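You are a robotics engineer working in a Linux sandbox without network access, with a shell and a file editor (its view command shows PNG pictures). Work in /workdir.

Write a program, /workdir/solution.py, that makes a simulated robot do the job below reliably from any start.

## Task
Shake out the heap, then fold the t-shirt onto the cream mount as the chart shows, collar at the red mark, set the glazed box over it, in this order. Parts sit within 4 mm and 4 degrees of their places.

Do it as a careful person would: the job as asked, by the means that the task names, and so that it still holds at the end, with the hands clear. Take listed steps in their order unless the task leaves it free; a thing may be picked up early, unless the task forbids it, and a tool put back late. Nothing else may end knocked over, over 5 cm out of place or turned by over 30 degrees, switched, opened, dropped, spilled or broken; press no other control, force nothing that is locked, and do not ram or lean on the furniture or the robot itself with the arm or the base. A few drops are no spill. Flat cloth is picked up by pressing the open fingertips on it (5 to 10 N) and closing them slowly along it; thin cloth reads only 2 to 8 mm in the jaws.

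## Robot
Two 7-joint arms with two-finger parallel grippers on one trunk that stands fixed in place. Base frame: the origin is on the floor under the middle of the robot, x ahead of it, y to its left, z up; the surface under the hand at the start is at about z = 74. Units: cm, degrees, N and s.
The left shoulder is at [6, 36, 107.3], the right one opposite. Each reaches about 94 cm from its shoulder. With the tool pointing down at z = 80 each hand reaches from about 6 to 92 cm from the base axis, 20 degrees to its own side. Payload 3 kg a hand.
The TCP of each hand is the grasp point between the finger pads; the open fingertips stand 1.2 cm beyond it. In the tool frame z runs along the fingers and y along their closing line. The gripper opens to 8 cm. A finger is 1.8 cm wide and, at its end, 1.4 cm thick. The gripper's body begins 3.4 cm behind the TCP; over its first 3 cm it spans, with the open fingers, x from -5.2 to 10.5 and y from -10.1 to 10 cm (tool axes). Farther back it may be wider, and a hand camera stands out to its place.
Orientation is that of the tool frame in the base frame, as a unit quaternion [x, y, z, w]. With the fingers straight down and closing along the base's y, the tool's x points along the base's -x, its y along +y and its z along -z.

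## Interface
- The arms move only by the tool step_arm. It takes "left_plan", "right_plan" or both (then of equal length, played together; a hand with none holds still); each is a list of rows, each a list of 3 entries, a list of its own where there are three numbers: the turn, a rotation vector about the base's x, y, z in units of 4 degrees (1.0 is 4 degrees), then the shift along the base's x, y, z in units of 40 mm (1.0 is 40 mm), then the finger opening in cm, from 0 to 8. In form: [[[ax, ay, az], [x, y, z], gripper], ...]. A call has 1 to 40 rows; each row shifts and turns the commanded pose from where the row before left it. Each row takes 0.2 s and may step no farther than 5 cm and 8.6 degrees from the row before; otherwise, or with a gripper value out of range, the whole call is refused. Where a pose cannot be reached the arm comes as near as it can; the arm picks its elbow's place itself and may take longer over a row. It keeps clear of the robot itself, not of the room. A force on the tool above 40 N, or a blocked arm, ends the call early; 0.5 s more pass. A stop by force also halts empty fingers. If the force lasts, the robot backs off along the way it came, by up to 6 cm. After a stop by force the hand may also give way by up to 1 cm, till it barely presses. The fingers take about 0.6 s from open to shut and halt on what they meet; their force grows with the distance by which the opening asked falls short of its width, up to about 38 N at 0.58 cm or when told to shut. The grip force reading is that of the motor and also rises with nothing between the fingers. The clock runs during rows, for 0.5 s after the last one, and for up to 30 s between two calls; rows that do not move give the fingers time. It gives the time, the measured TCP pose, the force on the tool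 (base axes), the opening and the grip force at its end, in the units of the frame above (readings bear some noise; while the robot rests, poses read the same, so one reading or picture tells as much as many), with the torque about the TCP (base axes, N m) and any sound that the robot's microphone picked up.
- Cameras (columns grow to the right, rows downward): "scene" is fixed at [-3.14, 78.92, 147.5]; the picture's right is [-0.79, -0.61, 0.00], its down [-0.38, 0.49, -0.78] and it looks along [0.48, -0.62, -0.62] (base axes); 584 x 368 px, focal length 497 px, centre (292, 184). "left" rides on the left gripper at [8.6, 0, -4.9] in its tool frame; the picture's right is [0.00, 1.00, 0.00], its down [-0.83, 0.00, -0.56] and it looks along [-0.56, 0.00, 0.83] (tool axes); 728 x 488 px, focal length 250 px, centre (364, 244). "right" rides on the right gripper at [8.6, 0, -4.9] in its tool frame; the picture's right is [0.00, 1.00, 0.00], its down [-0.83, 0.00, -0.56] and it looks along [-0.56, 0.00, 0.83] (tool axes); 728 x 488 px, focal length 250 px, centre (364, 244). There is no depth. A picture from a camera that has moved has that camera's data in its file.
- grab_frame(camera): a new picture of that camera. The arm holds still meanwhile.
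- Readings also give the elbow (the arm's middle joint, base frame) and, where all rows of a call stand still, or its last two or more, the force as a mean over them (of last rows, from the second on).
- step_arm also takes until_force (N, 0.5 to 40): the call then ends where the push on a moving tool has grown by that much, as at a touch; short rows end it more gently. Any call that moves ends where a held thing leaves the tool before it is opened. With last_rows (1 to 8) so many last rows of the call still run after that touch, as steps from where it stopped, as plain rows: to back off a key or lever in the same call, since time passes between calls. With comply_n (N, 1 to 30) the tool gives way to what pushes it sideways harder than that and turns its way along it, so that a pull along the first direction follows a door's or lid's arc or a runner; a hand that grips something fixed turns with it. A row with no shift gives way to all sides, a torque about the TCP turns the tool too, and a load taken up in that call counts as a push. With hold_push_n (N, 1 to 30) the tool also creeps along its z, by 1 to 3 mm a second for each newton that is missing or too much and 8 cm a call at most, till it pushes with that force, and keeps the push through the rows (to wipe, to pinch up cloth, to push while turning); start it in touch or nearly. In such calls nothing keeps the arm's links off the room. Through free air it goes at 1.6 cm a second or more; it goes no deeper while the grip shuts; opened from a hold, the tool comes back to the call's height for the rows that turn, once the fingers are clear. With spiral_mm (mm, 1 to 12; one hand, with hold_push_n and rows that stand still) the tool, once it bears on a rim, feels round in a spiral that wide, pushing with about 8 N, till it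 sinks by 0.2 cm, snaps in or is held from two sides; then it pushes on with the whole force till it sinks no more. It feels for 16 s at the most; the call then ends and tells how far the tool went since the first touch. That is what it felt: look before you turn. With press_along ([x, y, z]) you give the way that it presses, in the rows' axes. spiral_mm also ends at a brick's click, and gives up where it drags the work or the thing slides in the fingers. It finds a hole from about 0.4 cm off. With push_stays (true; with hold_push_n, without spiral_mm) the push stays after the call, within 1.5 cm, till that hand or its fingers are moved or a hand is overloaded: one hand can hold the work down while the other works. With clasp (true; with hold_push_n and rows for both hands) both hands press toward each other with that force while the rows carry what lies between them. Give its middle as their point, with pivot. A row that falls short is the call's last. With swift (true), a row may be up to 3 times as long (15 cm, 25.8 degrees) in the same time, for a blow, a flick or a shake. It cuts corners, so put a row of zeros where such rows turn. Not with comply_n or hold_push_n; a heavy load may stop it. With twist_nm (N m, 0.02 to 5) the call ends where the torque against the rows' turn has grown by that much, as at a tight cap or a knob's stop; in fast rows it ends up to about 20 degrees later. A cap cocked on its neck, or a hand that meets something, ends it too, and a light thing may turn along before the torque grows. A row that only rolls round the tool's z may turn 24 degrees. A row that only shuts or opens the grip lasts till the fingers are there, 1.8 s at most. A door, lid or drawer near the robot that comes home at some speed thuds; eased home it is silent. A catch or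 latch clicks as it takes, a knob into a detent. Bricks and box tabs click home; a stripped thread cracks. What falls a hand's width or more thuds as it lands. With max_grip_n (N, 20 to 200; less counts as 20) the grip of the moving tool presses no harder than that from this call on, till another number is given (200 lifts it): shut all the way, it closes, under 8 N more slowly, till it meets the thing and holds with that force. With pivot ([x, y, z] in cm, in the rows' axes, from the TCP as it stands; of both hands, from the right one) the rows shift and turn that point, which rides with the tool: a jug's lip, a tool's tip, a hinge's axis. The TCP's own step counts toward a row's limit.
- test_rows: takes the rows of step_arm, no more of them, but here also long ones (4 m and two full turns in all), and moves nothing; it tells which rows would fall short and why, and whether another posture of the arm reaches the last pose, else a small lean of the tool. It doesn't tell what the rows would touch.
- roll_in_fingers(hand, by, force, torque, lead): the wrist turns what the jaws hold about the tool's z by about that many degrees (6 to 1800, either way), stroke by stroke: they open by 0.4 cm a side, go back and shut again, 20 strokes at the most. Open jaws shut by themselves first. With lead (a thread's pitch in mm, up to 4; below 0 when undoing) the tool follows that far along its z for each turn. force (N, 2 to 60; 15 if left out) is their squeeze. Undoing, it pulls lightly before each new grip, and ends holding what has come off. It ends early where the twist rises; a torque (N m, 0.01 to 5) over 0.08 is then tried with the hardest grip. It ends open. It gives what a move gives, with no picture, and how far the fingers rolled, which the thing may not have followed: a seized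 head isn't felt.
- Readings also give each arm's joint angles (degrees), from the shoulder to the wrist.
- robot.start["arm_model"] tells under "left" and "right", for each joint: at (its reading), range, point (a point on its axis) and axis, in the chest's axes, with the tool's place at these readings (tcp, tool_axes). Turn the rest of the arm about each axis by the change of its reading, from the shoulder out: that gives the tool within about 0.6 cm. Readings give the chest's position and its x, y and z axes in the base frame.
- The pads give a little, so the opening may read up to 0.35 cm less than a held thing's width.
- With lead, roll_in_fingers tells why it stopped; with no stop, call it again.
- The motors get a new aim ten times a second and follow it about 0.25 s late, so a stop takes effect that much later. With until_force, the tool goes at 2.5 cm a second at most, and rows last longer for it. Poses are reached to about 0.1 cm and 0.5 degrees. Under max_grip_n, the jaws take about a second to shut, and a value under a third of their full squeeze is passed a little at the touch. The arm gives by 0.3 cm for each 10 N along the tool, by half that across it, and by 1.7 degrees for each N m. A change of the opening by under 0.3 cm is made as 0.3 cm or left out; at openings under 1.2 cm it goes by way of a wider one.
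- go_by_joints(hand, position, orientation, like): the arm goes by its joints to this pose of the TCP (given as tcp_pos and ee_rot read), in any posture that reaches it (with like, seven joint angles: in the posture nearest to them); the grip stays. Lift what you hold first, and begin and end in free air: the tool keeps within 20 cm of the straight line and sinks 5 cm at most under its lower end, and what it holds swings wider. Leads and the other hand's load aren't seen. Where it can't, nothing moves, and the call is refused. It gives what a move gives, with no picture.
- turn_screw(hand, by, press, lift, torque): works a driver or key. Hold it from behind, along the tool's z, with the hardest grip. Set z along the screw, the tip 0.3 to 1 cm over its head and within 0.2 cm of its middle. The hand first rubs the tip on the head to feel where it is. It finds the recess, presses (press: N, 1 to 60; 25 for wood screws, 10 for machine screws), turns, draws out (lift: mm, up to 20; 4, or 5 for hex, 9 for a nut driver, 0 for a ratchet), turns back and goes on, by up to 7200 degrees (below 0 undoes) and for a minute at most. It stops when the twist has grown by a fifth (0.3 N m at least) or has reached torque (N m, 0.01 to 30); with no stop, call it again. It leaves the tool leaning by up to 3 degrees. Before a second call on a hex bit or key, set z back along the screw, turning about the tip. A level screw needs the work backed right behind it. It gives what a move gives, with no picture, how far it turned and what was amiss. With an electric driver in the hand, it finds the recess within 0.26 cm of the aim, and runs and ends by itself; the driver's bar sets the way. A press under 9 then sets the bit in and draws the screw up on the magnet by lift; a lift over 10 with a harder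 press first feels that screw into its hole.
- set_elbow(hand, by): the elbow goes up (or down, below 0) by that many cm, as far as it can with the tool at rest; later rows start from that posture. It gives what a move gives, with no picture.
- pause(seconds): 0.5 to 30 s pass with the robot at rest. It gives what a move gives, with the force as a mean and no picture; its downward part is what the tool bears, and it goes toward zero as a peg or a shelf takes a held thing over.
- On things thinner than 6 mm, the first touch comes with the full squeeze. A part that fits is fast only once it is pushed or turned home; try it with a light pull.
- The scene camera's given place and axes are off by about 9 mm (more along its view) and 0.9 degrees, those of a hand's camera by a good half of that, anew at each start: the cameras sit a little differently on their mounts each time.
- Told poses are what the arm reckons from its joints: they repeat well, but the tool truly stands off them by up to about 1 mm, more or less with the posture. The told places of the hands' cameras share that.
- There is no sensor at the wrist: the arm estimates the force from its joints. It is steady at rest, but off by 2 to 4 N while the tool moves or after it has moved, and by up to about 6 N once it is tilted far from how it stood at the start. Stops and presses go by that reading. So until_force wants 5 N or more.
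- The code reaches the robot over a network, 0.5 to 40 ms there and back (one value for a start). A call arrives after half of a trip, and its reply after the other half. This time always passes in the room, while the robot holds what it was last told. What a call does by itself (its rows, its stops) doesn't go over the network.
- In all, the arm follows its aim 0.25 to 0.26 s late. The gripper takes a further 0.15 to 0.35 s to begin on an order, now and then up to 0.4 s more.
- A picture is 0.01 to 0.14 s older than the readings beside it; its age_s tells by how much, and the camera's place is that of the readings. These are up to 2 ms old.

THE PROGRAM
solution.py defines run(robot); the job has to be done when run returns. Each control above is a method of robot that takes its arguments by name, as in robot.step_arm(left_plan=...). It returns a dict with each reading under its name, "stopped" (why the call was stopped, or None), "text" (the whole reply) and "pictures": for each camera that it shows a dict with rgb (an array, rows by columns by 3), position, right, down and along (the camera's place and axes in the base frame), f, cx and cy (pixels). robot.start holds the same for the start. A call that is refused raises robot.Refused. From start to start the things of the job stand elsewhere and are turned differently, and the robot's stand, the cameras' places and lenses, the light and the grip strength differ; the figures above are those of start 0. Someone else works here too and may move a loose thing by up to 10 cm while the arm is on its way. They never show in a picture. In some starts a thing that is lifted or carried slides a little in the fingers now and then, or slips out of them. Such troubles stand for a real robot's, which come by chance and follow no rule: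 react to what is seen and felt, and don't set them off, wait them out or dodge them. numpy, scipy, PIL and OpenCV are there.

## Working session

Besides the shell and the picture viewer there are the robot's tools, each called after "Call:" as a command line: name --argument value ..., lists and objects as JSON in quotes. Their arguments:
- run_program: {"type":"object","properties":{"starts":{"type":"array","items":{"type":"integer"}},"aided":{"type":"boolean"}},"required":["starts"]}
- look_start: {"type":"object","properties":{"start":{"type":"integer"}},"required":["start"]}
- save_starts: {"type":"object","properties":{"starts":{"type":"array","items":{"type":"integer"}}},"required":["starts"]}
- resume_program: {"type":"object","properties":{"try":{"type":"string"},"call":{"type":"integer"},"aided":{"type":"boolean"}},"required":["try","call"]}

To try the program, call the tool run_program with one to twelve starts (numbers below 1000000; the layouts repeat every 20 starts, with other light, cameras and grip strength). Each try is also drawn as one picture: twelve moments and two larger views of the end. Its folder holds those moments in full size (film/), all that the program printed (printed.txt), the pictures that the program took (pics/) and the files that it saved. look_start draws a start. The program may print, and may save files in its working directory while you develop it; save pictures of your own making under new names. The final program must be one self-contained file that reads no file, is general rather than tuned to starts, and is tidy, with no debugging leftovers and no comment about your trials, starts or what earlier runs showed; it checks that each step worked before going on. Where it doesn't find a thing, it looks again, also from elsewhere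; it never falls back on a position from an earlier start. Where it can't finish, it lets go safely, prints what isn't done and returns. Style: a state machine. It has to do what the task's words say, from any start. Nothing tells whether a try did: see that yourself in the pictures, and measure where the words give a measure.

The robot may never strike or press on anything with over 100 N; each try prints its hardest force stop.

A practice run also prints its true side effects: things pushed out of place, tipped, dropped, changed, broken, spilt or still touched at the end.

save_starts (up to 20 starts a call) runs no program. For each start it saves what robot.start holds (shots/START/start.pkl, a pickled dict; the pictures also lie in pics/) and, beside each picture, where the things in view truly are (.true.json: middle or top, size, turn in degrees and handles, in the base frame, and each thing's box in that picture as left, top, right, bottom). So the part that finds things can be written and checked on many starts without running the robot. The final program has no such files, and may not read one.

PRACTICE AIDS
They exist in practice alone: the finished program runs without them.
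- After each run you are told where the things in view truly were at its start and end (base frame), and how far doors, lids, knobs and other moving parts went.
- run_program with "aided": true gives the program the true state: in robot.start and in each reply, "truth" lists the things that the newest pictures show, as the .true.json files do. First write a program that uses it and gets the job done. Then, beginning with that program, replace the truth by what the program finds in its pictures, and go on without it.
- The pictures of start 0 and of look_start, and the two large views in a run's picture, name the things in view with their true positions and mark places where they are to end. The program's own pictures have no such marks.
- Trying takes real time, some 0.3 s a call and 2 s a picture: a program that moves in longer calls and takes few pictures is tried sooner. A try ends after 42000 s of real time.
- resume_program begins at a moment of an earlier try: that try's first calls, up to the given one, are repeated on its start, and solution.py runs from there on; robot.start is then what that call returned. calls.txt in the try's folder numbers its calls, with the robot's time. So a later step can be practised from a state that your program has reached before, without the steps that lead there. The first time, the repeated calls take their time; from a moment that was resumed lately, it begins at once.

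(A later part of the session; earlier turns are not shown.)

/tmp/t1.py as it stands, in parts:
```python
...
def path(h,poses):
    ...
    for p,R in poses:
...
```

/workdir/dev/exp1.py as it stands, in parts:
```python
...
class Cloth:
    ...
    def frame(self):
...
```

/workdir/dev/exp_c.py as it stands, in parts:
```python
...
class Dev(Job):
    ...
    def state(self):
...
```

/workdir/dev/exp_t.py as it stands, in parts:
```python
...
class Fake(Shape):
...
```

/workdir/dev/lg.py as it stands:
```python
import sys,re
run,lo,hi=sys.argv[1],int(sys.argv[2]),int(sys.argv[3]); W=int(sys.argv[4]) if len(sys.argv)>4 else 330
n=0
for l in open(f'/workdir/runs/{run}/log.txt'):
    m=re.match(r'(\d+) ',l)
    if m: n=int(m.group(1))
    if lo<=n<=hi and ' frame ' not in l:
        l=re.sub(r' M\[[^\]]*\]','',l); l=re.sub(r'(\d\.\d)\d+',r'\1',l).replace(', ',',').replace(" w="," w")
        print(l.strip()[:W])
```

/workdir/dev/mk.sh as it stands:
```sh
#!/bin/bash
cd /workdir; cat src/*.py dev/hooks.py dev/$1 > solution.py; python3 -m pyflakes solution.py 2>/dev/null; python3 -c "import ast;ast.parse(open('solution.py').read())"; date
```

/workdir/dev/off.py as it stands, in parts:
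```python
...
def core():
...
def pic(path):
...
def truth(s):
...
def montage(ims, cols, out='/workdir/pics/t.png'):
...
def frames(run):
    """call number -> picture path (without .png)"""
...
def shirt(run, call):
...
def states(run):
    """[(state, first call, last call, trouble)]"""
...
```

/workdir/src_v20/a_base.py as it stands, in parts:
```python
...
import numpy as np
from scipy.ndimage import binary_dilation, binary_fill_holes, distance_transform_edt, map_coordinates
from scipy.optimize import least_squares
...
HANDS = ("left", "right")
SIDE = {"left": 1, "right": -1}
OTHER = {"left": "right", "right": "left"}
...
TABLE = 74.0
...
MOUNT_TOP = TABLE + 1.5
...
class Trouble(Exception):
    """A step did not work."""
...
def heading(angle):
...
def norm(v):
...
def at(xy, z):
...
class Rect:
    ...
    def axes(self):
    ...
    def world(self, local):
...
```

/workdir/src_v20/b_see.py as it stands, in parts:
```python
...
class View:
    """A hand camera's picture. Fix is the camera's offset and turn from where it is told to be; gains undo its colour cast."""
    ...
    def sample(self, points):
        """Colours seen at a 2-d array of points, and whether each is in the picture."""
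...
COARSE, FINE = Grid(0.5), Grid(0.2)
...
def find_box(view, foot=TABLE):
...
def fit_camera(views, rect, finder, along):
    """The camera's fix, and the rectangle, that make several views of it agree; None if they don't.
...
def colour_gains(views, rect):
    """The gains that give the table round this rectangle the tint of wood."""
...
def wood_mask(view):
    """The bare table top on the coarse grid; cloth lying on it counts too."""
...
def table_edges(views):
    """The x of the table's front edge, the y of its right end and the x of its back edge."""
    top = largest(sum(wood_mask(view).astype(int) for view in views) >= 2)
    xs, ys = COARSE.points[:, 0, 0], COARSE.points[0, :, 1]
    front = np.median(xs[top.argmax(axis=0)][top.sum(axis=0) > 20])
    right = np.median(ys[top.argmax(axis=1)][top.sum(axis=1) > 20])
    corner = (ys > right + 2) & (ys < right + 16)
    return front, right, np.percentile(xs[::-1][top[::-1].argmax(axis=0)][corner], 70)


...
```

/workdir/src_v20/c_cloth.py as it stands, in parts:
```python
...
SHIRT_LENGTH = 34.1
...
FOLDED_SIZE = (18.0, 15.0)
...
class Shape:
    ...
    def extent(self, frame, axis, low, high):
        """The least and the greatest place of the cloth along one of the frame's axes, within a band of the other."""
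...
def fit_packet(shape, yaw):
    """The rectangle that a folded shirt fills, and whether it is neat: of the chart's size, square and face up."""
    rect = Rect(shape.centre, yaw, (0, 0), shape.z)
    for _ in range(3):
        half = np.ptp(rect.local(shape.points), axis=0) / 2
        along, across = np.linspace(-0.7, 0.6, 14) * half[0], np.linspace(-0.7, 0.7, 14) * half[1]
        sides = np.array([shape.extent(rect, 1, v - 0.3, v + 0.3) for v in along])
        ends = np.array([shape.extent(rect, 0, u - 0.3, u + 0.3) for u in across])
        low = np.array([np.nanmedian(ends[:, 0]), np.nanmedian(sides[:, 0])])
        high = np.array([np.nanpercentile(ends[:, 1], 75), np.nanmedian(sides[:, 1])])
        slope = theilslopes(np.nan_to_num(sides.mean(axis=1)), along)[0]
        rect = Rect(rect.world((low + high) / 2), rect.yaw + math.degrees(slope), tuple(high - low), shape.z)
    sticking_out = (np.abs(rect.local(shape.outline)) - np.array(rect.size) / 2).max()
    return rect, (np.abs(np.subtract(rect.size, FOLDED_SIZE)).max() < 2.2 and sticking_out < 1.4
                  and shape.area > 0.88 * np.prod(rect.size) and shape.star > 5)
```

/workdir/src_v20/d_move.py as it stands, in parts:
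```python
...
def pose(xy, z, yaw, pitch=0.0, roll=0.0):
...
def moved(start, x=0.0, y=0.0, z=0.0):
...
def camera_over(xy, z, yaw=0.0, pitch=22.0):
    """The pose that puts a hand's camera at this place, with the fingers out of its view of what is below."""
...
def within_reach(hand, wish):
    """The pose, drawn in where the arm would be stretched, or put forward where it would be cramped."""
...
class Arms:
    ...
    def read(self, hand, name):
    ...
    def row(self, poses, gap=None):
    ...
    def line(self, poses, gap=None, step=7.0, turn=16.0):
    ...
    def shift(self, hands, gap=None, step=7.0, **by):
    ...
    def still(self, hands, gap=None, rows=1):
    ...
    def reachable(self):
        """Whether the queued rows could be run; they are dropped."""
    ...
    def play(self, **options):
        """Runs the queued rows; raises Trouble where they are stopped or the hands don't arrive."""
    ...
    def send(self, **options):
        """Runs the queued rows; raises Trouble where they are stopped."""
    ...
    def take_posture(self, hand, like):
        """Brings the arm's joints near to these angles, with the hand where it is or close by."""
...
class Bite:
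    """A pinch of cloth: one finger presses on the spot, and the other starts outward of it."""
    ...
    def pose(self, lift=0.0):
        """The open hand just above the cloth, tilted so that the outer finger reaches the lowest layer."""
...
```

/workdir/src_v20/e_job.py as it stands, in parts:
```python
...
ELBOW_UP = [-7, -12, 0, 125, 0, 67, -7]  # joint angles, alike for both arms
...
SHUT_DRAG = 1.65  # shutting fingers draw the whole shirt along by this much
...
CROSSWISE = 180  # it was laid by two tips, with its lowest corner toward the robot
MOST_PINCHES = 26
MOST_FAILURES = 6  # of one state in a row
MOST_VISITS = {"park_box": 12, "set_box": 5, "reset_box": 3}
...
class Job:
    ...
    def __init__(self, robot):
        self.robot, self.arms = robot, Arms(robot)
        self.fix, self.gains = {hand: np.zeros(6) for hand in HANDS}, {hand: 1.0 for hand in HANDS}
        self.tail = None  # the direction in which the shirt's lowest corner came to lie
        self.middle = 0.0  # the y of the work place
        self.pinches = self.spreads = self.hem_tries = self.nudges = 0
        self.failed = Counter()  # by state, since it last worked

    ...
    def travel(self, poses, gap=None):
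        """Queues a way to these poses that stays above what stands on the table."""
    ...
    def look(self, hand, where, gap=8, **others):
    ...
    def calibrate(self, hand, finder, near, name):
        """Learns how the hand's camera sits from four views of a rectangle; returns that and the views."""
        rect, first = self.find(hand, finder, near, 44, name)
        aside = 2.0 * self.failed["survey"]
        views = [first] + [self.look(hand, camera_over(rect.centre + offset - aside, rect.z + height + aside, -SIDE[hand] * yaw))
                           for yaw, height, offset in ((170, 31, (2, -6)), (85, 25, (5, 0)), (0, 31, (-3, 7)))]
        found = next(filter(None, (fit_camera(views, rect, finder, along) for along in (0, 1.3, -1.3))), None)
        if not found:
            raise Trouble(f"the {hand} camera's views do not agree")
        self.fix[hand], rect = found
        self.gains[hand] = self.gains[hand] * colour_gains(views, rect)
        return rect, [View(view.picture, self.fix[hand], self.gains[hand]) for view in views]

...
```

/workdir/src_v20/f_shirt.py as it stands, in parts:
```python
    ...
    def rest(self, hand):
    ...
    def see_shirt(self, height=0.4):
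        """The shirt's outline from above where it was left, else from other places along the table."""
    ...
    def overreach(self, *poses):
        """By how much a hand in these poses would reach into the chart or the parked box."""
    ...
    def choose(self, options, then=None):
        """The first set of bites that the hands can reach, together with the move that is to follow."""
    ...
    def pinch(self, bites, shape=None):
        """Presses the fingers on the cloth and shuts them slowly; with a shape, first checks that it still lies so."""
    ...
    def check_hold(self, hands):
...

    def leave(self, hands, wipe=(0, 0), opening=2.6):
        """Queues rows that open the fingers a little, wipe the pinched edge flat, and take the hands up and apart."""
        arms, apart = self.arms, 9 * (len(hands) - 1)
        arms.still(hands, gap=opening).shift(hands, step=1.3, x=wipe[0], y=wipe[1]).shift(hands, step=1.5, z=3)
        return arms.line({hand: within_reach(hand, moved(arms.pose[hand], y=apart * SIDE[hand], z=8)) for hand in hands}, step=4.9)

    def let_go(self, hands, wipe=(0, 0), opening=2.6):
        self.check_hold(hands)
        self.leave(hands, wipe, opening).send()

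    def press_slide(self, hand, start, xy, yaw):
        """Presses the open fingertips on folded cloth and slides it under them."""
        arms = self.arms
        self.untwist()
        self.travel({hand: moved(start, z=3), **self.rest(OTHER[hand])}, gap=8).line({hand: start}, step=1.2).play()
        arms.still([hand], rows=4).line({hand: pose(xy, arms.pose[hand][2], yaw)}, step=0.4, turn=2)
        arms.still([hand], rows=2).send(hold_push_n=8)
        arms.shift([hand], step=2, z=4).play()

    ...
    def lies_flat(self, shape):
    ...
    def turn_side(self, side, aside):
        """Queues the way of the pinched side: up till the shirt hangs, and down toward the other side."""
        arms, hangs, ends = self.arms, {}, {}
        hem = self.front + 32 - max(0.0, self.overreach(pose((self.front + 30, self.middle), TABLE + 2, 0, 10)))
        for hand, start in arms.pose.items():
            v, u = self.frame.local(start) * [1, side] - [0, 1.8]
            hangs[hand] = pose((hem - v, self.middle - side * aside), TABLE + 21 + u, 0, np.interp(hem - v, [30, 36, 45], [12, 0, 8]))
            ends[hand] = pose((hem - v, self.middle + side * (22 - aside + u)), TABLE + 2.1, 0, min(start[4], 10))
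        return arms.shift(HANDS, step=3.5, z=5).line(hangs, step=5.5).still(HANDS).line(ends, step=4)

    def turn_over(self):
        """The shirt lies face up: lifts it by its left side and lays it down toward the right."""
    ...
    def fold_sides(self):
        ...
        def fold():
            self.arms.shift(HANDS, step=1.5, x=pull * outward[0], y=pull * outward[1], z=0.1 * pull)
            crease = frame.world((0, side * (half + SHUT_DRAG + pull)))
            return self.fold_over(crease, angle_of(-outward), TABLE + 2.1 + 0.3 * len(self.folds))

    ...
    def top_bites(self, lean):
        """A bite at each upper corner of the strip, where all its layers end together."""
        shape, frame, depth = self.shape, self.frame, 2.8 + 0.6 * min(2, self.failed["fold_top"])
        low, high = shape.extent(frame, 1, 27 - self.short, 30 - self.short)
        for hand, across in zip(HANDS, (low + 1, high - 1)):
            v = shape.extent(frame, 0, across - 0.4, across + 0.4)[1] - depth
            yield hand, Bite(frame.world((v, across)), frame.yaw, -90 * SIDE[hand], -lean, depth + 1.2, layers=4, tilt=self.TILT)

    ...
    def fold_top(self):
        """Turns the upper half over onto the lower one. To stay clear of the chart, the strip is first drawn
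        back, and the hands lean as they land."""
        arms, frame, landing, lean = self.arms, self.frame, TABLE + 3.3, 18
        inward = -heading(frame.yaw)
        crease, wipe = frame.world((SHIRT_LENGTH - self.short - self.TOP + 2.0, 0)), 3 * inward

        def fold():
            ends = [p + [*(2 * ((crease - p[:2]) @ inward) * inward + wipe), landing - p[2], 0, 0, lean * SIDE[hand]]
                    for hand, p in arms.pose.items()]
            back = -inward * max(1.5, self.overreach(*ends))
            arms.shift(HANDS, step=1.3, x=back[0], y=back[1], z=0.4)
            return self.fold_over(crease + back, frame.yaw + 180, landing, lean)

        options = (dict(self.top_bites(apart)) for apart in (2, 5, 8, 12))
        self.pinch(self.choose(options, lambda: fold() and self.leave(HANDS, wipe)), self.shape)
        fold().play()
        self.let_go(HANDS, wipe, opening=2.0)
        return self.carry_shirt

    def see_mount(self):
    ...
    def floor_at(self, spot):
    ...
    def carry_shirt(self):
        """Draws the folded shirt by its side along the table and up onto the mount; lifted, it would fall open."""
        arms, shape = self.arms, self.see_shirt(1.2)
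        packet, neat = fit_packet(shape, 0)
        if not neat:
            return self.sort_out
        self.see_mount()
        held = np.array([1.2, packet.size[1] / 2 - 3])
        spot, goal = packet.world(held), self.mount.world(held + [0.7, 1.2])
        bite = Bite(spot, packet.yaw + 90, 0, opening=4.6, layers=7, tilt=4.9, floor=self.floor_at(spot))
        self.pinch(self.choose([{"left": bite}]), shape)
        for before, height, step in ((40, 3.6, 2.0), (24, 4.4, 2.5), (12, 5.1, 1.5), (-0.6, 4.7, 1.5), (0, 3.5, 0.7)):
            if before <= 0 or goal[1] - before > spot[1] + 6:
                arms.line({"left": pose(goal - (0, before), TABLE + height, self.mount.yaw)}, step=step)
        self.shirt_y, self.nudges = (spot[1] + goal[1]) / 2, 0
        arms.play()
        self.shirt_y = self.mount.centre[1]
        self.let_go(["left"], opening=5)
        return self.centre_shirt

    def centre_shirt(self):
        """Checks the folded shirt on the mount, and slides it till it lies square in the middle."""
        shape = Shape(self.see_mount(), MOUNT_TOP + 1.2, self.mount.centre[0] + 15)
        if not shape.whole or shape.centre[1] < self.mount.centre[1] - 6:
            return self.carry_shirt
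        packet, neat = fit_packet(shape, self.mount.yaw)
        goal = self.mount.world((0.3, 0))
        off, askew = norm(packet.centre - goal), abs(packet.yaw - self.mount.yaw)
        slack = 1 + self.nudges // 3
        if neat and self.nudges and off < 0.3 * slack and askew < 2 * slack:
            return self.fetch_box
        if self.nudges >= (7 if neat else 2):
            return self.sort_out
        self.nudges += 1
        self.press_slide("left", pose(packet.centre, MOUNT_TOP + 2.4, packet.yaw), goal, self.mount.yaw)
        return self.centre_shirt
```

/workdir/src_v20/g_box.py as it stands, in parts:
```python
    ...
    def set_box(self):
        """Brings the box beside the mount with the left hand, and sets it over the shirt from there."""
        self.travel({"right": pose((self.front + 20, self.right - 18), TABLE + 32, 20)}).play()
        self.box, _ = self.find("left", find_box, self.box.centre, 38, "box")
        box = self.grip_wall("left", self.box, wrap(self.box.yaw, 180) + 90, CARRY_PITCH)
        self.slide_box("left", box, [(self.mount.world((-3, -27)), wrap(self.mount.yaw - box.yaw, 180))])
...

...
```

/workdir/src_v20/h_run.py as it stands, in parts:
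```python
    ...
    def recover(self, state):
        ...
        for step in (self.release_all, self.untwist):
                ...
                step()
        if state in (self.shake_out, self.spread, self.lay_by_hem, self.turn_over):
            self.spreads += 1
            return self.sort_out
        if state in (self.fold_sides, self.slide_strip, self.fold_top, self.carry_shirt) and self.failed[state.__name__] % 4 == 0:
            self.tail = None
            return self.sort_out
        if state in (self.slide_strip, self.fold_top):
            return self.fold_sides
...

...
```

```bash
cd /workdir; python3 dev/lg.py 020_start543 160 176 300; python3 dev/lg.py 020_start442 119 134 300
```

```text
160 t=339.8 w4417 n=0 ['hand','position','orientation','like'] l [49.9,16.0,88.0] F[-1.3,-1.4,0.3] g7.9/0 J[-51,31,73,138,-46,42,57] E16
161 t=342.1 w4423 n=0 ['hand','position','orientation','like'] r [49.9,-16.0,88.0] F[-0.2,-0.2,0.4] g7.9/0 J[-52,31,73,138,-46,43,57] E16
162 test every row is in reach
163 t=345.9 w4436 n=16 [] l [27.0,6.4,82.3] F[-0.7,-1.4,1.0] g4.5/0 J[-37,33,77,158,-81,35,23] E19 | r [26.3,-7.4,82.3] F[0.1,0.0,-2.8] g4.5/0 J[-40,34,79,160,-82,35,23] E20
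166 t=347.1 w4452 n=3 [] l [27.0,6.3,76.2] F[-2.9,0.6,1.1] g4.5/0 J[-22,42,60,152,-96,36,33] E22 | r [26.3,-7.3,76.2] F[-1.3,-1.9,0.5] g4.5/0 J[-24,41,60,154,-98,36,33] E23
167 t=355.0 w4673 n=10 ['hold_push_n'] l [27.2,6.3,75.7] F[-0.2,-0.9,7.1] g0.2/16 J[-21,42,58,152,-98,36,34] E23 | r [26.4,-7.3,75.5] F[-1.6,-1.9,7.2] g0.5/4 J[-23,42,58,153,-100,36,34] E23
170 t=359.1 w4776 n=17 [] l [50.6,6.5,77.2] F[0.4,0.0,1.2] g0.1/17 J[-22,47,52,129,-106,39,21] E20 | r [51.6,-7.2,77.2] F[-2.4,-1.4,-1.0] g0.3/23 J[-24,48,52,128,-107,38,18] E20
173 t=366.3 w5041 n=9 [] l [53.5,15.5,88.1] F[-1.1,1.6,-1.8] g1.9/0 J[-46,27,64,139,-86,27,0] E15 | r [54.6,-16.1,88.2] F[-1.9,-1.5,-1.8] g2.0/0 J[-47,29,64,138,-86,27,-4] E15
STATE carry_shirt
174 t=368.5 w5056 n=8 ['swift'] l [44.9,44.0,104.0] F[-1.7,0.3,0.4] g7.9/0 J[-128,46,122,146,-40,69,21] E21 | r [44.1,0.0,104.2] F[-0.7,-0.8,0.9] g8.0/0 J[-30,24,76,111,-8,78,51] E11
STATE sort_out
176 t=369.5 w5060 n=2 [] l [45.0,43.9,103.9] F[0.5,0.3,1.2] g7.9/0 J[-128,46,122,146,-41,69,21] E21 | r [44.2,-0.1,104.1] F[-1.0,1.2,-0.1] g8.0/0 J[-30,24,76,112,-7,78,50] E11
119 t=227.8 w2807 n=0 ['hand','position','orientation','like'] l [55.0,16.0,88.1] F[0.5,0.2,-0.4] g8.0/0 J[-44,35,66,128,-47,46,54] E16
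120 t=229.9 w2815 n=0 ['hand','position','orientation','like'] r [55.0,-15.7,87.9] F[-1.3,-0.3,0.3] g8.0/0 J[-43,35,66,128,-47,46,54] E16
121 test every row is in reach
122 t=233.9 w2831 n=14 [] l [30.9,6.2,82.1] F[0.5,0.8,-0.1] g4.0/0 J[-37,37,74,153,-78,37,14] E21 | r [31.9,-7.2,82.3] F[-0.1,-0.6,-0.5] g4.0/0 J[-40,38,75,153,-77,37,11] E21
125 t=235.2 w2848 n=3 [] l [30.8,6.2,76.3] F[0.9,0.4,0.6] g4.0/0 J[-25,44,59,148,-91,36,23] E23 | r [32.0,-7.2,76.2] F[-0.6,-0.3,0.4] g4.0/0 J[-27,44,58,148,-91,36,20] E23
126 t=245.3 w3173 n=10 ['hold_push_n'] l [31.0,6.1,75.5] F[1.8,0.3,7.3] g0.5/4 J[-24,45,57,147,-92,37,23] E23 | r [32.0,-7.2,75.5] F[-0.2,-0.5,6.1] g0.6/4 J[-26,45,57,148,-93,35,22] E23
129 t=249.8 w3341 n=19 [] l [55.3,6.1,77.1] F[-0.6,-0.4,1.0] g0.1/27 J[-22,51,50,122,-100,38,11] E20 | r [54.3,-7.2,77.0] F[-0.7,-0.9,0.1] g0.3/27 J[-23,50,50,124,-101,37,12] E20
132 t=257.0 w3589 n=9 [] l [58.3,15.1,88.0] F[0.5,-0.5,0.3] g1.9/0 J[-44,36,63,130,-82,32,-10] E17 | r [57.3,-16.2,88.0] F[-0.3,-1.4,0.6] g1.9/0 J[-46,34,63,133,-82,30,-10] E17
STATE carry_shirt
133 t=259.0 w3605 n=7 ['swift'] l [49.9,43.9,104.0] F[-0.2,-0.3,-0.1] g8.0/0 J[-120,37,116,138,-37,66,18] E18 | r [49.2,-0.0,104.2] F[-1.1,1.1,0.2] g7.9/0 J[-22,32,69,101,-13,83,51] E12
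```

```bash
cd /workdir; cat > /tmp/e.py <<'E'
import sys; sys.path.insert(0,'/workdir/dev')
from off import *
import pickle
from multiprocessing import Pool
C=core()
def one(r):
    F=frames(r); S=states(r) if 'STATE' in open(f'/workdir/runs/{r}/log.txt').read() else None
    if not S: return None
    sv=[s for s in S if s[0]=='survey' and not s[3]]
    if not sv: return None
    cs=[c for c in F if sv[0][1]<=c<=sv[0][2] and 'right' in F[c]][-4:]
    views=[C.View(pic(F[c]),np.zeros(6)) for c in cs]
    rect=C.find_box(views[0])
    found=next(filter(None,(C.fit_camera(views,rect,C.find_box,a) for a in (0,1.3,-1.3))),None)
    fix,rect=found; g=C.colour_gains(views,rect)
    return r,[F[c] for c in cs],fix,g,(rect.centre,rect.yaw)
if __name__=='__main__':
    rs=[os.path.basename(r) for p in ('015','018','020','014','016','017') for r in sorted(glob.glob(f'/workdir/runs/{p}_start*')) if os.path.exists(r+'/log.txt')]
    with Pool(8) as p: out=[o for o in p.map(one,rs) if o]
    pickle.dump(out,open('/workdir/dev/sv2.pkl','wb')); print(len(out))
E
nproc; time python3 /tmp/e.py
```

```text
2
36
real	0m9.314s
user	0m16.912s
sys	0m0.515s
```

```bash
cd /workdir; cat > /tmp/e2.py <<'E'
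import sys; sys.path.insert(0,'/workdir/dev')
from off import *
import pickle
C=core(); ims=[]
for r,fs,fix,g,b in pickle.load(open('/workdir/dev/sv2.pkl','rb')):
    s=int(r.split('start')[1]); m=truth(s)['cream mount']['centre']
    views=[C.View(pic(f),fix,g) for f in fs]
    f,ri,ba=C.table_edges(views)
    print(r,'%.1f %.1f %.1f'%(f-m[0]+21,ri-m[1]+90,ba-m[0]-40), np.round(b[0]-m[:2]), round(b[1]))
    if s in (590,):
        for v in views:
            col,ins=v.sample(C.at(C.COARSE.points,74)); im=(col*ins[...,None]).clip(0,255).astype(np.uint8)
            w=C.wood_mask(v); im2=im.copy(); im2[w,1]=200
            ims+= [cv2.resize(np.ascontiguousarray(x[::-1,::-1]),None,fx=1.5,fy=1.5) for x in (im,im2)]
montage(ims,2)
E
python3 /tmp/e2.py
```

```text
015_start120 0.5 0.0 0.5 [  5. -70.] 79
015_start121 0.5 0.0 0.5 [ -1. -62.] 68
015_start122 0.0 0.0 0.5 [ -6. -67.] 78
015_start123 0.0 0.0 0.5 [ -0. -58.] -20
015_start124 0.5 0.0 0.5 [ -0. -63.] -12
015_start125 0.0 -0.5 0.5 [ -1. -71.] -20
015_start126 0.5 0.0 0.0 [ -1. -65.] -33
015_start127 0.0 0.0 0.5 [ -1. -70.] 85
015_start128 0.0 0.0 0.5 [ -2. -59.] -67
015_start133 0.0 -0.5 0.5 [ -1. -60.] -23
015_start136 0.0 0.0 0.0 [  3. -59.] 5
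015_start139 0.0 0.0 0.5 [ -0. -63.] -35
018_start160 0.5 0.0 0.5 [  5. -70.] 79
018_start181 0.0 0.0 0.5 [ -1. -62.] 68
018_start202 0.0 0.0 0.0 [ -6. -67.] 78
018_start223 0.0 0.0 0.5 [ -0. -58.] -20
018_start244 0.0 0.0 0.5 [ -0. -63.] -12
018_start265 0.5 0.0 0.5 [ -1. -71.] -20
018_start287 0.5 -0.5 0.5 [ -1. -71.] 86
018_start308 0.0 0.0 0.5 [ -2. -59.] -66
018_start330 0.0 0.0 0.5 [ -0. -57.] 78
018_start353 0.0 -0.5 0.5 [ -1. -60.] -23
018_start374 0.0 0.0 0.0 [  1. -62.] 85
018_start396 0.0 0.0 0.5 [  3. -59.] 5
020_start407 0.0 0.0 0.0 [ -1. -71.] 85
020_start420 0.0 0.0 0.5 [  5. -70.] 79
020_start442 0.0 0.0 0.0 [ -6. -67.] 78
020_start468 0.0 0.0 0.5 [ -2. -59.] -67
020_start493 0.0 0.0 0.0 [ -1. -59.] -23
020_start516 0.0 0.0 0.0 [  3. -59.] 6
020_start521 0.5 0.0 0.5 [ -1. -62.] 68
020_start543 0.0 0.0 0.0 [ -0. -58.] -21
020_start565 0.0 0.0 0.5 [ -1. -71.] -20
020_start590 0.5 0.0 -5.4 [ -0. -57.] 78
020_start615 0.5 0.0 0.5 [  3. -65.] -8
020_start639 0.5 0.0 0.5 [  0. -63.] -35
```

View /workdir/pics/t.png

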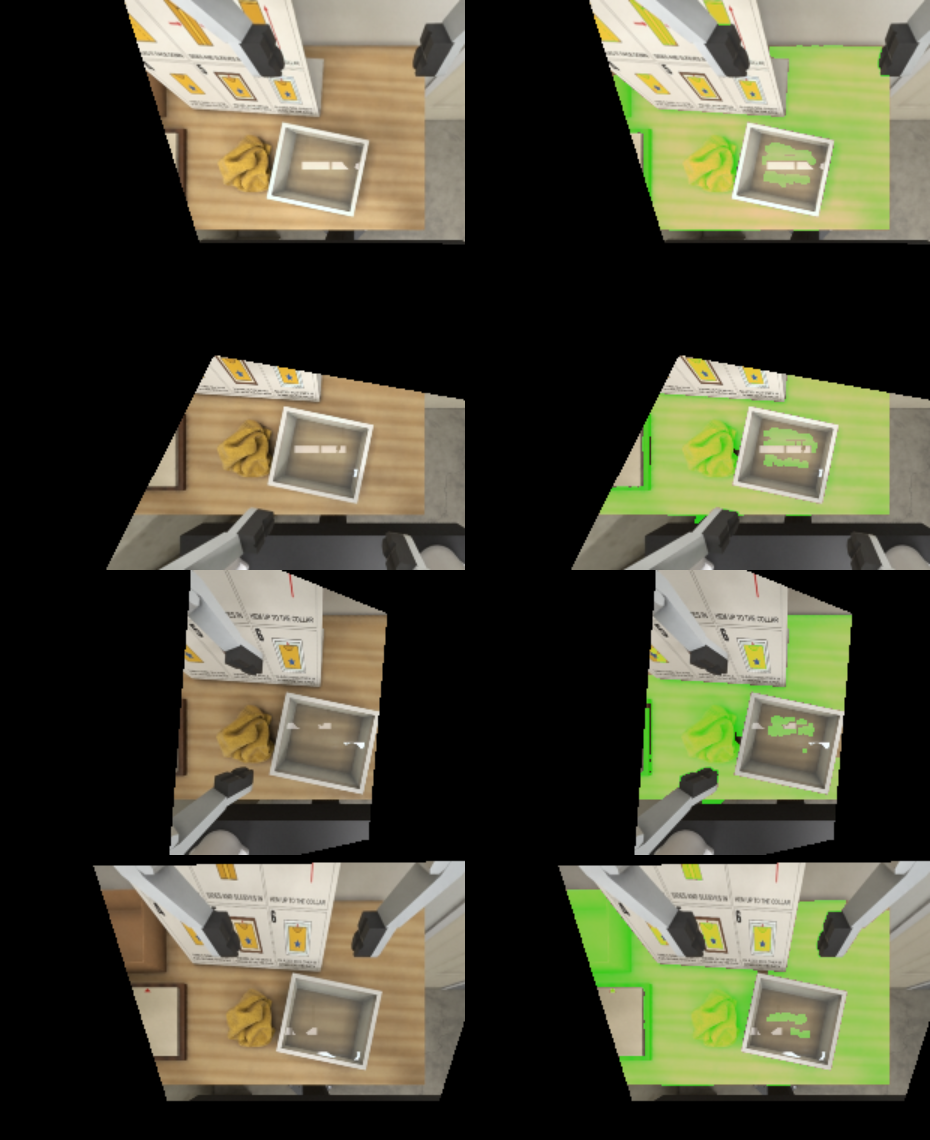

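```bash
cd /workdir; python3 - <<'E'
p='src/b_see.py'; s=open(p).read()
s=s.replace("""    corner = (ys > right + 2) & (ys < right + 16)
    return front, right, np.percentile(xs[::-1][top[::-1].argmax(axis=0)][corner], 70)""","""    corner = (ys > right + 2) & (ys < right + 26)
    return front, right, np.percentile(xs[::-1][top[::-1].argmax(axis=0)][corner], 85)""")
open(p,'w').write(s)
E
python3 /tmp/e2.py | awk '{print $4}' | sort | uniq -c
python3 - <<'E'
import sys; sys.path.insert(0,'/workdir/dev')
from off import *
for r in ('020_start442','020_start615'):
    print(states(r)[-8:])
    F=frames(r)
    for c in sorted(F)[-5:]: print(c,F[c][-14:],pic(F[c])['position'])
E
```

```text
      6 0.0
     30 0.5
[['centre_shirt', 154, 158, ''], ['centre_shirt', 159, 163, ''], ['centre_shirt', 164, 165, ''], ['fetch_box', 166, 173, ''], ['set_box', 174, 181, 'the rim is not between the finge'], ['check_box', 182, 189, ''], ['set_box', 190, 201, ''], ['check_box', 202, 209, '']]
194 /pics/230_left [39.92  4.05 94.79]
203 /pics/240_left [ 48.94  63.59 110.08]
205 /pics/242_left [ 44.91  71.55 105.88]
207 /pics/244_left [ 53.16  63.41 105.98]
209 /pics/246_left [ 44.91  55.56 106.  ]
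[['centre_shirt', 241, 245, ''], ['centre_shirt', 246, 250, ''], ['centre_shirt', 251, 255, ''], ['centre_shirt', 256, 260, ''], ['centre_shirt', 261, 262, ''], ['fetch_box', 263, 270, ''], ['set_box', 271, 282, ''], ['check_box', 283, 290, '']]
275 /pics/319_left [36.12  5.24 94.7 ]
284 /pics/329_left [ 43.99  58.49 110.08]
286 /pics/331_left [ 40.11  66.56 105.93]
288 /pics/333_left [ 48.12  58.53 105.96]
290 /pics/335_left [ 40.11  50.47 106.  ]
```

```bash
cd /workdir; cat > dev/st.py <<'E'
import sys; sys.path.insert(0,'/workdir/dev')
from off import *
from functools import lru_cache
C=core()
@lru_cache(None)
def calib(r,hand):
    F=frames(r); sv=[s for s in states(r) if s[0]=='survey' and not s[3]][0]
    cs=[c for c in F if sv[1]<=c<=sv[2] and hand in F[c]][-4:]
    finder=C.find_box if hand=='right' else C.find_mount
    views=[C.View(pic(F[c]),np.zeros(6)) for c in cs]
    rect=finder(views[0])
    fix,rect=next(filter(None,(C.fit_camera(views,rect,finder,a) for a in (0,1.3,-1.3))),None)
    return fix,C.colour_gains(views,rect)
def view(r,c):
    f=frames(r)[c]; return C.View(pic(f),*calib(r,f.split('_')[-1]))
def heights(views,centre,floor,W=22,cell=0.12,sig=0.7):
    P=np.asarray(centre)+W/2-np.moveaxis(np.indices((int(W/cell),)*2),0,-1)*cell
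    zs=np.arange(0,7.1,0.25); S=[]
    blur=lambda a,s: cv2.GaussianBlur(a,(0,0),s/cell)
    for z in zs:
        a,b=[np.log(v.sample(C.at(P,floor+z))[0][...,:2].sum(-1)) for v in views]
        a,b=a-blur(a,0.4),b-blur(b,0.4)
        S.append(blur(a*b,sig)/np.sqrt(blur(a*a,sig)*blur(b*b,sig)+1e-12))
    S=np.array(S); return zs[S.argmax(0)],S.max(0),views[0].sample(C.at(P,floor+1.5))[0]
if __name__=='__main__':
    ims=[]
    for a in sys.argv[1:]:
        r,cs=a.split(':'); cs=list(map(int,cs.split(','))); t=shirt(r,cs[0]) or shirt(r,cs[1])
        h,q,col=heights([view(r,c) for c in cs],t['centre'][:2],75.5 if t['centre'][1]>45 else 74)
        ims+=[col.clip(0,255).astype(np.uint8),cv2.applyColorMap((h*36).astype(np.uint8),cv2.COLORMAP_JET)[...,::-1],np.repeat((q.clip(0,1)*255).astype(np.uint8)[...,None],3,-1)]
    montage([cv2.resize(np.ascontiguousarray(i),None,fx=1.4,fy=1.4) for i in ims],6)
E
python3 dev/st.py 020_start442:205,209 020_start442:203,207 020_start615:286,290 020_start615:284,288
```

```text
(no output)
```

View /workdir/pics/t.png

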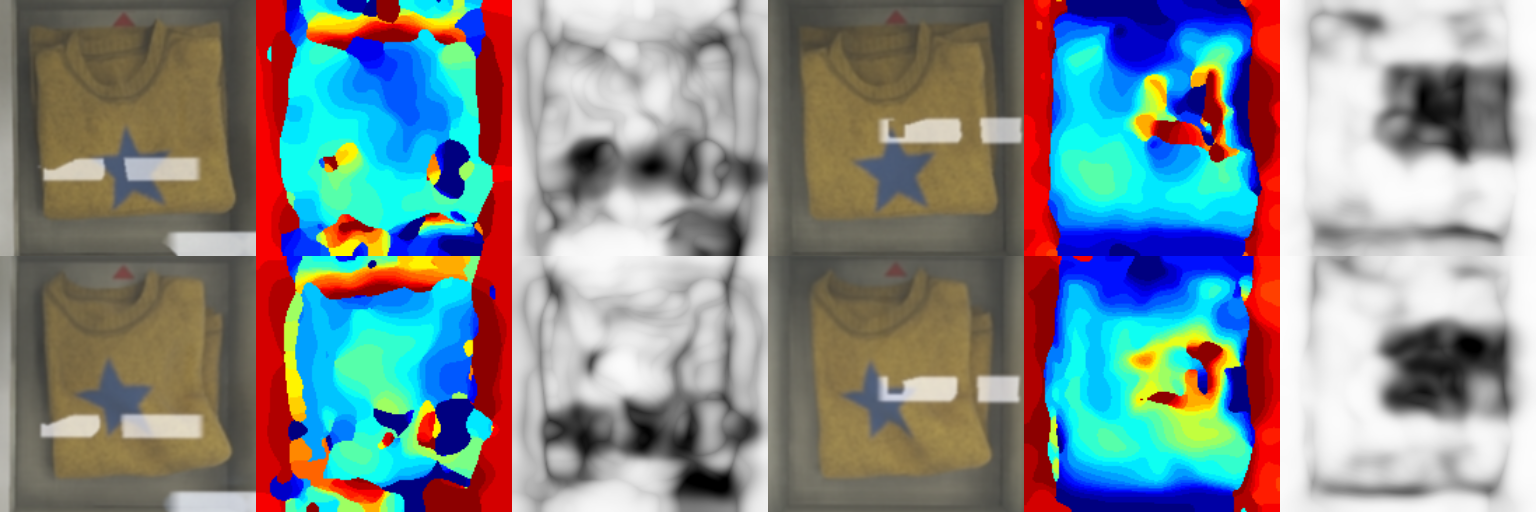

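```bash
cd /workdir; python3 - <<'E'
def sub(p,*pairs):
    s=open(p).read()
    for a,b in zip(pairs[::2],pairs[1::2]):
        assert s.count(a)==1,(p,a,s.count(a))
        s=s.replace(a,b)
    open(p,'w').write(s)
sub('src/a_base.py',"from scipy.ndimage import binary_dilation, binary_fill_holes, distance_transform_edt, map_coordinates",
"from scipy.ndimage import binary_dilation, binary_fill_holes, distance_transform_edt, gaussian_filter, map_coordinates")
sub('src/c_cloth.py',"""FOLDED_SIZE)).max() < 2.2 and sticking_out < 1.4
                  and shape.area > 0.88 * np.prod(rect.size) and shape.star > 5)
""","""FOLDED_SIZE)).max() < 2.3 and sticking_out < 1.4
                  and shape.area > 0.88 * np.prod(rect.size) and shape.star > 5)


def collar_height(views, packet, floor):
    \"\"\"How high the collar's end of a folded shirt stands: the height at which the grain of two views matches best.\"\"\"
    points = packet.world(np.moveaxis(np.mgrid[-5.5:-0.5:0.12, -6:6:0.12], 0, -1) + [packet.size[0] / 2, 0])
    heights, scores = np.arange(0, 7, 0.2), []
    for height in heights:
        a, b = (np.log(view.sample(at(points, floor + height))[0][..., :2].sum(axis=-1)) for view in views)
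        a, b = a - gaussian_filter(a, 3), b - gaussian_filter(b, 3)
        scores.append(gaussian_filter(a * b, 5) / np.sqrt(gaussian_filter(a * a, 5) * gaussian_filter(b * b, 5) + 1e-12))
    best = np.max(scores, axis=0)
    return np.percentile(heights[np.argmax(scores, axis=0)][best >= np.percentile(best, 20)], 92)
""")
sub('src/e_job.py',"MOST_PINCHES = 26","MOST_PINCHES = 55",
"self.pinches = self.spreads = self.hem_tries = self.nudges = 0","self.pinches = self.spreads = self.hem_tries = self.nudges = self.strokes = 0")
sub('src/f_shirt.py',
'''    def leave(self, hands, wipe=(0, 0), opening=2.6):
        """Queues rows that open the fingers a little, wipe the pinched edge flat, and take the hands up and apart."""
        arms, apart = self.arms, 9 * (len(hands) - 1)
        arms.still(hands, gap=opening).shift(hands, step=1.3, x=wipe[0], y=wipe[1]).shift(hands, step=1.5, z=3)
        return arms.line({hand: within_reach(hand, moved(arms.pose[hand], y=apart * SIDE[hand], z=8)) for hand in hands}, step=4.9)

    def let_go(self, hands, wipe=(0, 0), opening=2.6):
        self.check_hold(hands)
        self.leave(hands, wipe, opening).send()
''','''    def leave(self, hands, wipe=(), opening=2.6):
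        """Queues rows that open the fingers a little, wipe the pinched edge flat, and take the hands up and apart."""
        arms, apart = self.arms, 9 * (len(hands) - 1)
        arms.still(hands, gap=opening).line({hand: moved(arms.pose[hand], *wipe) for hand in hands}, step=1.3).shift(hands, step=1.5, z=3)
        return arms.line({hand: within_reach(hand, moved(arms.pose[hand], y=apart * SIDE[hand], z=8)) for hand in hands}, step=4.9)

    def let_go(self, hands, wipe=(), opening=2.6):
        self.check_hold(hands)
        self.leave(hands, wipe, opening).send()

    def let_go_aside(self):
        """Opens the left hand while its inner finger stays put, so that the folded shirt is not pushed back."""
        start = self.arms.pose["left"]
        for gap in range(1, 7):
            self.arms.row({"left": moved(start, *(gap / 2 * heading(start[3] + 90)), 0.1 * gap)}, gap)
        self.leave(["left"], opening=6).send()
''',
'''        """Presses the open fingertips on folded cloth and slides it under them."""
        arms = self.arms
''','''        """Presses the open fingertips on folded cloth and slides it: a little too far and back, as its layers give."""
        arms, beyond = self.arms, xy + 0.5 * (xy - start[:2]) / max(norm(xy - start[:2]), 0.3)
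''',
'''        arms.still([hand], rows=4).line({hand: pose(xy, arms.pose[hand][2], yaw)}, step=0.4, turn=2)
        arms.still([hand], rows=2).send(hold_push_n=8)
''','''        arms.still([hand], rows=3)
        for place in (beyond, xy):
            arms.still([hand]).line({hand: pose(place, arms.pose[hand][2], yaw)}, step=0.4, turn=2)
        arms.still([hand], rows=2).send(hold_push_n=8)
''',
"TABLE + 21 + u, 0,","TABLE + 24.5 + u, 0,",
"half + SHUT_DRAG + pull)))","half + SHUT_DRAG + 0.93 * pull)))",
"shape, frame, depth = self.shape, self.frame, 2.8 + 0.6 * min(2, self.failed[\"fold_top\"])","shape, frame, depth = self.shape, self.frame, 4.0",
"layers=4, tilt=self.TILT)","layers=4, tilt=5)",
'''        arms, frame, landing, lean = self.arms, self.frame, TABLE + 3.3, 18
        inward = -heading(frame.yaw)
        crease, wipe = frame.world((SHIRT_LENGTH - self.short - self.TOP + 2.0, 0)), 3 * inward

        def fold():
            ends = [p + [*(2 * ((crease - p[:2]) @ inward) * inward + wipe), landing - p[2], 0, 0, lean * SIDE[hand]]
                    for hand, p in arms.pose.items()]
''','''        arms, frame, landing, lean = self.arms, self.frame, TABLE + self.LAND, 18
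        inward = -heading(frame.yaw)
        crease, wipe = frame.world((SHIRT_LENGTH - self.short - FOLDED_SIZE[0] + 2.6, 0)), (*(5.5 * inward), self.RISE)

        def fold():
            ends = [moved(p, *wipe) + [*(2 * ((crease - p[:2]) @ inward) * inward), landing - p[2], 0, 0, lean * SIDE[hand]]
                    for hand, p in arms.pose.items()]
''',
'''        self.let_go(HANDS, wipe, opening=2.0)
        return self.carry_shirt
''','''        self.let_go(HANDS, wipe, opening=self.OPEN)
        self.strokes = 0
        return self.smooth_collar

    def smooth_collar(self):
        """Measures whether the collar lies flat; where the pinch has left it curled back, strokes it down."""
        packet, neat = fit_packet(self.see_shirt(1.5), 0)
        hand = "left" if packet.centre[1] > self.middle + 6 else "right"
        views = [self.look(hand, camera_over(packet.centre - (back, 0), TABLE + 26), **self.rest(OTHER[hand])) for back in (9, 1)]
        if collar_height(views, packet, TABLE) < 3.2 and (neat or self.strokes):
            return self.carry_shirt
        if self.strokes >= 3:
            return self.sort_out
        start, end = (pose(packet.world((packet.size[0] / 2 + v, 0)), TABLE + height - 0.3 * self.strokes, packet.yaw, -13)
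                      for v, height in ((-9, 4.1), (3, 3.6)))
        self.strokes += 1
        self.travel({hand: moved(start, z=3)}, gap=7).line({hand: start}, step=1.5)
        self.arms.line({hand: moved(end, x=-max(0.0, self.overreach(end)))}, step=1.5).shift([hand], step=2, z=4).play()
        return self.smooth_collar
''',
'''        arms, shape = self.arms, self.see_shirt(1.2)
''','''        arms, shape = self.arms, self.see_shirt(1.5)
''',
'''        held = np.array([1.2, packet.size[1] / 2 - 3])
        spot, goal = packet.world(held), self.mount.world(held + [0.7, 1.2])
        bite = Bite(spot, packet.yaw + 90, 0, opening=4.6, layers=7, tilt=4.9, floor=self.floor_at(spot))
        self.pinch(self.choose([{"left": bite}]), shape)
        for before, height, step in ((40, 3.6, 2.0), (24, 4.4, 2.5), (12, 5.1, 1.5), (-0.6, 4.7, 1.5), (0, 3.5, 0.7)):
''','''        along = -0.4 - self.failed["carry_shirt"] % 4
        held = np.array([along, shape.extent(packet, 1, along - 1, along + 1)[1] - self.DEPTH])
        spot, goal = packet.world(held), self.mount.world(held + [0.3, 0.5])
        bite = Bite(spot, packet.yaw + 90, 0, opening=self.DEPTH + 1, layers=7, tilt=self.TILT, floor=self.floor_at(spot))
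        self.pinch(self.choose([{"left": bite}]), shape)
        if arms.read("left", "finger_gap") < 0.33:
            self.let_go_aside()
            raise Trouble("only the upper half of the folded shirt is between the fingers")
        for before, height, step in ((40, 3.6, 2.0), (24, 4.4, 2.5), (12, 5.1, 1.5), (-0.3, 4.7, 1.5), (0, 3.8, 0.7)):
''',
'''        self.let_go(["left"], opening=5)
        return self.centre_shirt
''','''        self.check_hold(["left"])
        self.let_go_aside()
        return self.centre_shirt
''',
"MOUNT_TOP + 1.2, self.mount.centre[0] + 15)","MOUNT_TOP + 1.5, self.mount.centre[0] + 15)",
'''        slack = 1 + self.nudges // 3
        if neat and self.nudges and off < 0.3 * slack and askew < 2 * slack:
''','''        slack = 1 + self.nudges // 3
        if neat and off < 0.3 * slack and askew < 2.5 * slack:
''',
'''        self.press_slide("left", pose(packet.centre, MOUNT_TOP + 2.4, packet.yaw), goal, self.mount.yaw)
''','''        self.press_slide("left", pose(packet.world((-2.5, 0)), MOUNT_TOP + 2.4, packet.yaw), goal - 2.5 * self.mount.axes[0], self.mount.yaw)
''')
sub('src/g_box.py','''        self.travel({"right": pose((self.front + 20, self.right - 18), TABLE + 32, 20)}).play()
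''','''        self.see_mount()
        self.travel({"right": pose((self.front + 20, self.right - 18), TABLE + 32, 20)}).play()
''')
sub('src/h_run.py','''        if state in (self.shake_out, self.spread, self.lay_by_hem, self.turn_over):
            self.spreads += 1
            return self.sort_out
        if state in (self.fold_sides, self.slide_strip, self.fold_top, self.carry_shirt) and self.failed[state.__name__] % 4 == 0:
            self.tail = None
            return self.sort_out
''','''        spreading = state in (self.shake_out, self.spread, self.lay_by_hem, self.turn_over)
        folding = state in (self.fold_sides, self.slide_strip, self.fold_top, self.smooth_collar, self.carry_shirt)
        if (spreading or folding) and self.failed[state.__name__] % 4 == 0:  # begins anew
            self.tail = None
            return self.sort_out
        if spreading:
            self.spreads += 1
            return self.sort_out
''')
sub('src/e_job.py',"MOST_FAILURES = 6  # of one state in a row","MOST_FAILURES = 10  # of one state in a row")
E
grep -n "self\.[A-Z][A-Z]*" -o -h src/*.py | cut -d: -f2 | sort | uniq -c; cat dev/exp_t.py; cat dev/mflat.py
```

```text
      2 self.DEPTH
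      1 self.LAND
      1 self.OPEN
      1 self.RISE
      1 self.RUN
      1 self.SLANT
      1 self.TILT


HALF = [(0, 0), (12.3, 0), (12.3, 9), (11.8, 19.5), (14.4, 17.8), (19.2, 23.6), (12.3, 30.1), (4.2, 34.1), (0, 33.1)]
OUT = np.array(HALF + [(-u, v) for u, v in HALF[-2:0:-1]], float)[:, ::-1]


class Fake(Shape):
    def __init__(self, poly):
        m = np.zeros(FINE.points.shape[:2], np.uint8)
        cv2.fillPoly(m, [np.round((np.array(poly) - FINE.origin) / FINE.cell).astype(np.int32)[:, ::-1]], 1)
        self.mask, self.z, self.star, self.whole = m > 0, 74.4, 0, True
        self.area, self.points, self.outline = m.sum() * 0.04, FINE.points[m > 0], FINE.outline(m > 0)
        self.centre = self.points.mean(0)

    def matches(self, view, point):
        return True



def run(robot):
    class Dev(Job):
        TILT, TOP = 5.2, 17.7
        def pinch(self, bites, shape=None): raise Timeout
        def see_shirt(self, height=0.4): return self.shape
        def choose(self, options, then=None):
            out = ""
            for bites in options:
                if self.overreach(*(bite.pose(lift=-0.6) for bite in bites.values())) >= 0.1:
                    out += "x"; continue
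                self.approach(bites).line({hand: bite.pose(lift=-0.6) for hand, bite in bites.items()}); then()
                low = min(p[h][0] for p, _ in self.arms.rows for h in HANDS)
                out += "o" if self.arms.reachable() else "."
            self.out.append(out + "(%.0f)" % low)
    class Timeout(Exception): pass
    job = Dev(Spy(robot)); a = job.arms
    front = (23.0, 28.0, 33.0)[START // 20 % 3]
    job.front, job.middle = front, (0.0, 1.0)[START % 2]
    job.mount = Rect(np.array([front + 21, 58.5]), 0, MOUNT_SIZE, MOUNT_TOP); job.box = Rect(np.array([front + 48.2, -19.5]), 90, BOX_SIZE, 81)
    job.travel({h: pose((54, 42 * s), TABLE + 37, 0) for h, s in SIDE.items()}).send()
    for h in HANDS: a.take_posture(h, ELBOW_UP)
    job.spread_elbows()
    for F in (33.2, 35.6, 38.5):
        job.far = front + F
        hemx = job.farthest_pair(job.front + 32, TABLE + 2.3, 23, 90, -18)["left"][0] + 3.7
        job.out = []
        for dy in (0, -6, 6):
            flat = OUT * [-1, 1] + (hemx, dy)
            clip = lambda lo, hi: np.c_[flat[:, 0], np.clip(flat[:, 1] - dy, lo, hi) + dy]
            job.shape = Fake(clip(-7.7, 7.7)); job.folds = {1: 7.5, -1: 7.5}
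            job.fold_sides(); over = job.overhang()
            if over > 0.3:
                job.shape = Fake(clip(-7.7, 7.7) + (over + 0.4, 0)); job.fold_sides()
            with suppress(Timeout): job.fold_top()
            if dy:
                job.shape = Fake(clip(-7.7, 30)); job.folds = {1: 7.5}
                with suppress(Timeout): job.fold_sides()
        print(front, F, "hem %.1f over %.1f" % (hemx - front, over), *job.out, flush=True)
"""mflat.py START ANGLE FACE : the mock from a flat shirt"""
import sys; sys.path.insert(0,'/workdir/dev')
from mock import *
import os
def flat(angle, face):
    def f(uv, m):
        if os.environ.get('STRIP'):
            u=uv[:,0]; z=74.1+0.5*(abs(u)>7.5); uv=np.c_[np.where(abs(u)>7.5,np.sign(u)*(15-abs(u)),u),uv[:,1]]
        p = np.c_[uv[:,1]-16.5, uv[:,0]*face] @ np.array([[math.cos(angle), math.sin(angle)], [-math.sin(angle), math.cos(angle)]])
        return np.c_[p + [m[0]-3.5, m[1]-33 if os.environ['FLAT']=='1' else max(0,m[1]-65)], np.full(len(uv), 74.1)]
    return f
os.environ.setdefault('FLAT','1')
for a in sys.argv[1:]:
    s,ang,face=a.split(','); play(int(s), flat(math.radians(float(ang)), int(face)))
```

```bash
cd /workdir; sed -i 's/aside = 2.0 \* self.failed\["survey"\]/aside = 2.0 * (self.failed["survey"] % 4)/' src/e_job.py
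python3 - <<'E'
p='dev/exp_t.py'; s=open(p).read()
s=s.replace("TILT, TOP = 5.2, 17.7","TILT, DEPTH, LAND, RISE, OPEN = 10, 4.2, 3.3, 1.0, 2.0")
a=s.index("            if dy:\n"); b=s.index('        print(front, F')
s=s[:a]+'''            if not dy:
                job.shape = Fake(flat); job.lies_flat(job.shape); job.out.append("T")
                with suppress(Timeout): job.turn_over()
'''+s[b:]
s+='''    job.travel({h: pose((54, 42 * s), TABLE + 37, 0) for h, s in SIDE.items()}).send()
    for h in HANDS: a.take_posture(h, ELBOW_UP)
    out = []
    for hand, y in (("right", -7), ("right", 0), ("right", 6), ("left", 6.1)):
        for x in (18, 26):
            c = np.array([front + x, job.middle + y])
            for back in (9, 1): job.look(hand, camera_over(c - (back, 0), TABLE + 26), **job.rest(OTHER[hand]))
            start, end = (pose(c + (8.5 + v, 0), TABLE + h + 8, 0, -13) for v, h in ((-9, 4.1), (3, 3.6)))
            job.travel({hand: moved(start, z=-5)}, gap=7).line({hand: moved(start, z=-8)}).line({hand: moved(end, z=-8)})
            out.append("%s%d/%d:%s" % (hand[0], y, x, a.reachable()))
    print(*out)
'''
open(p,'w').write(s)
E
bash dev/mk.sh exp_t.py
```

```text
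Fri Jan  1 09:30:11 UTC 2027
```

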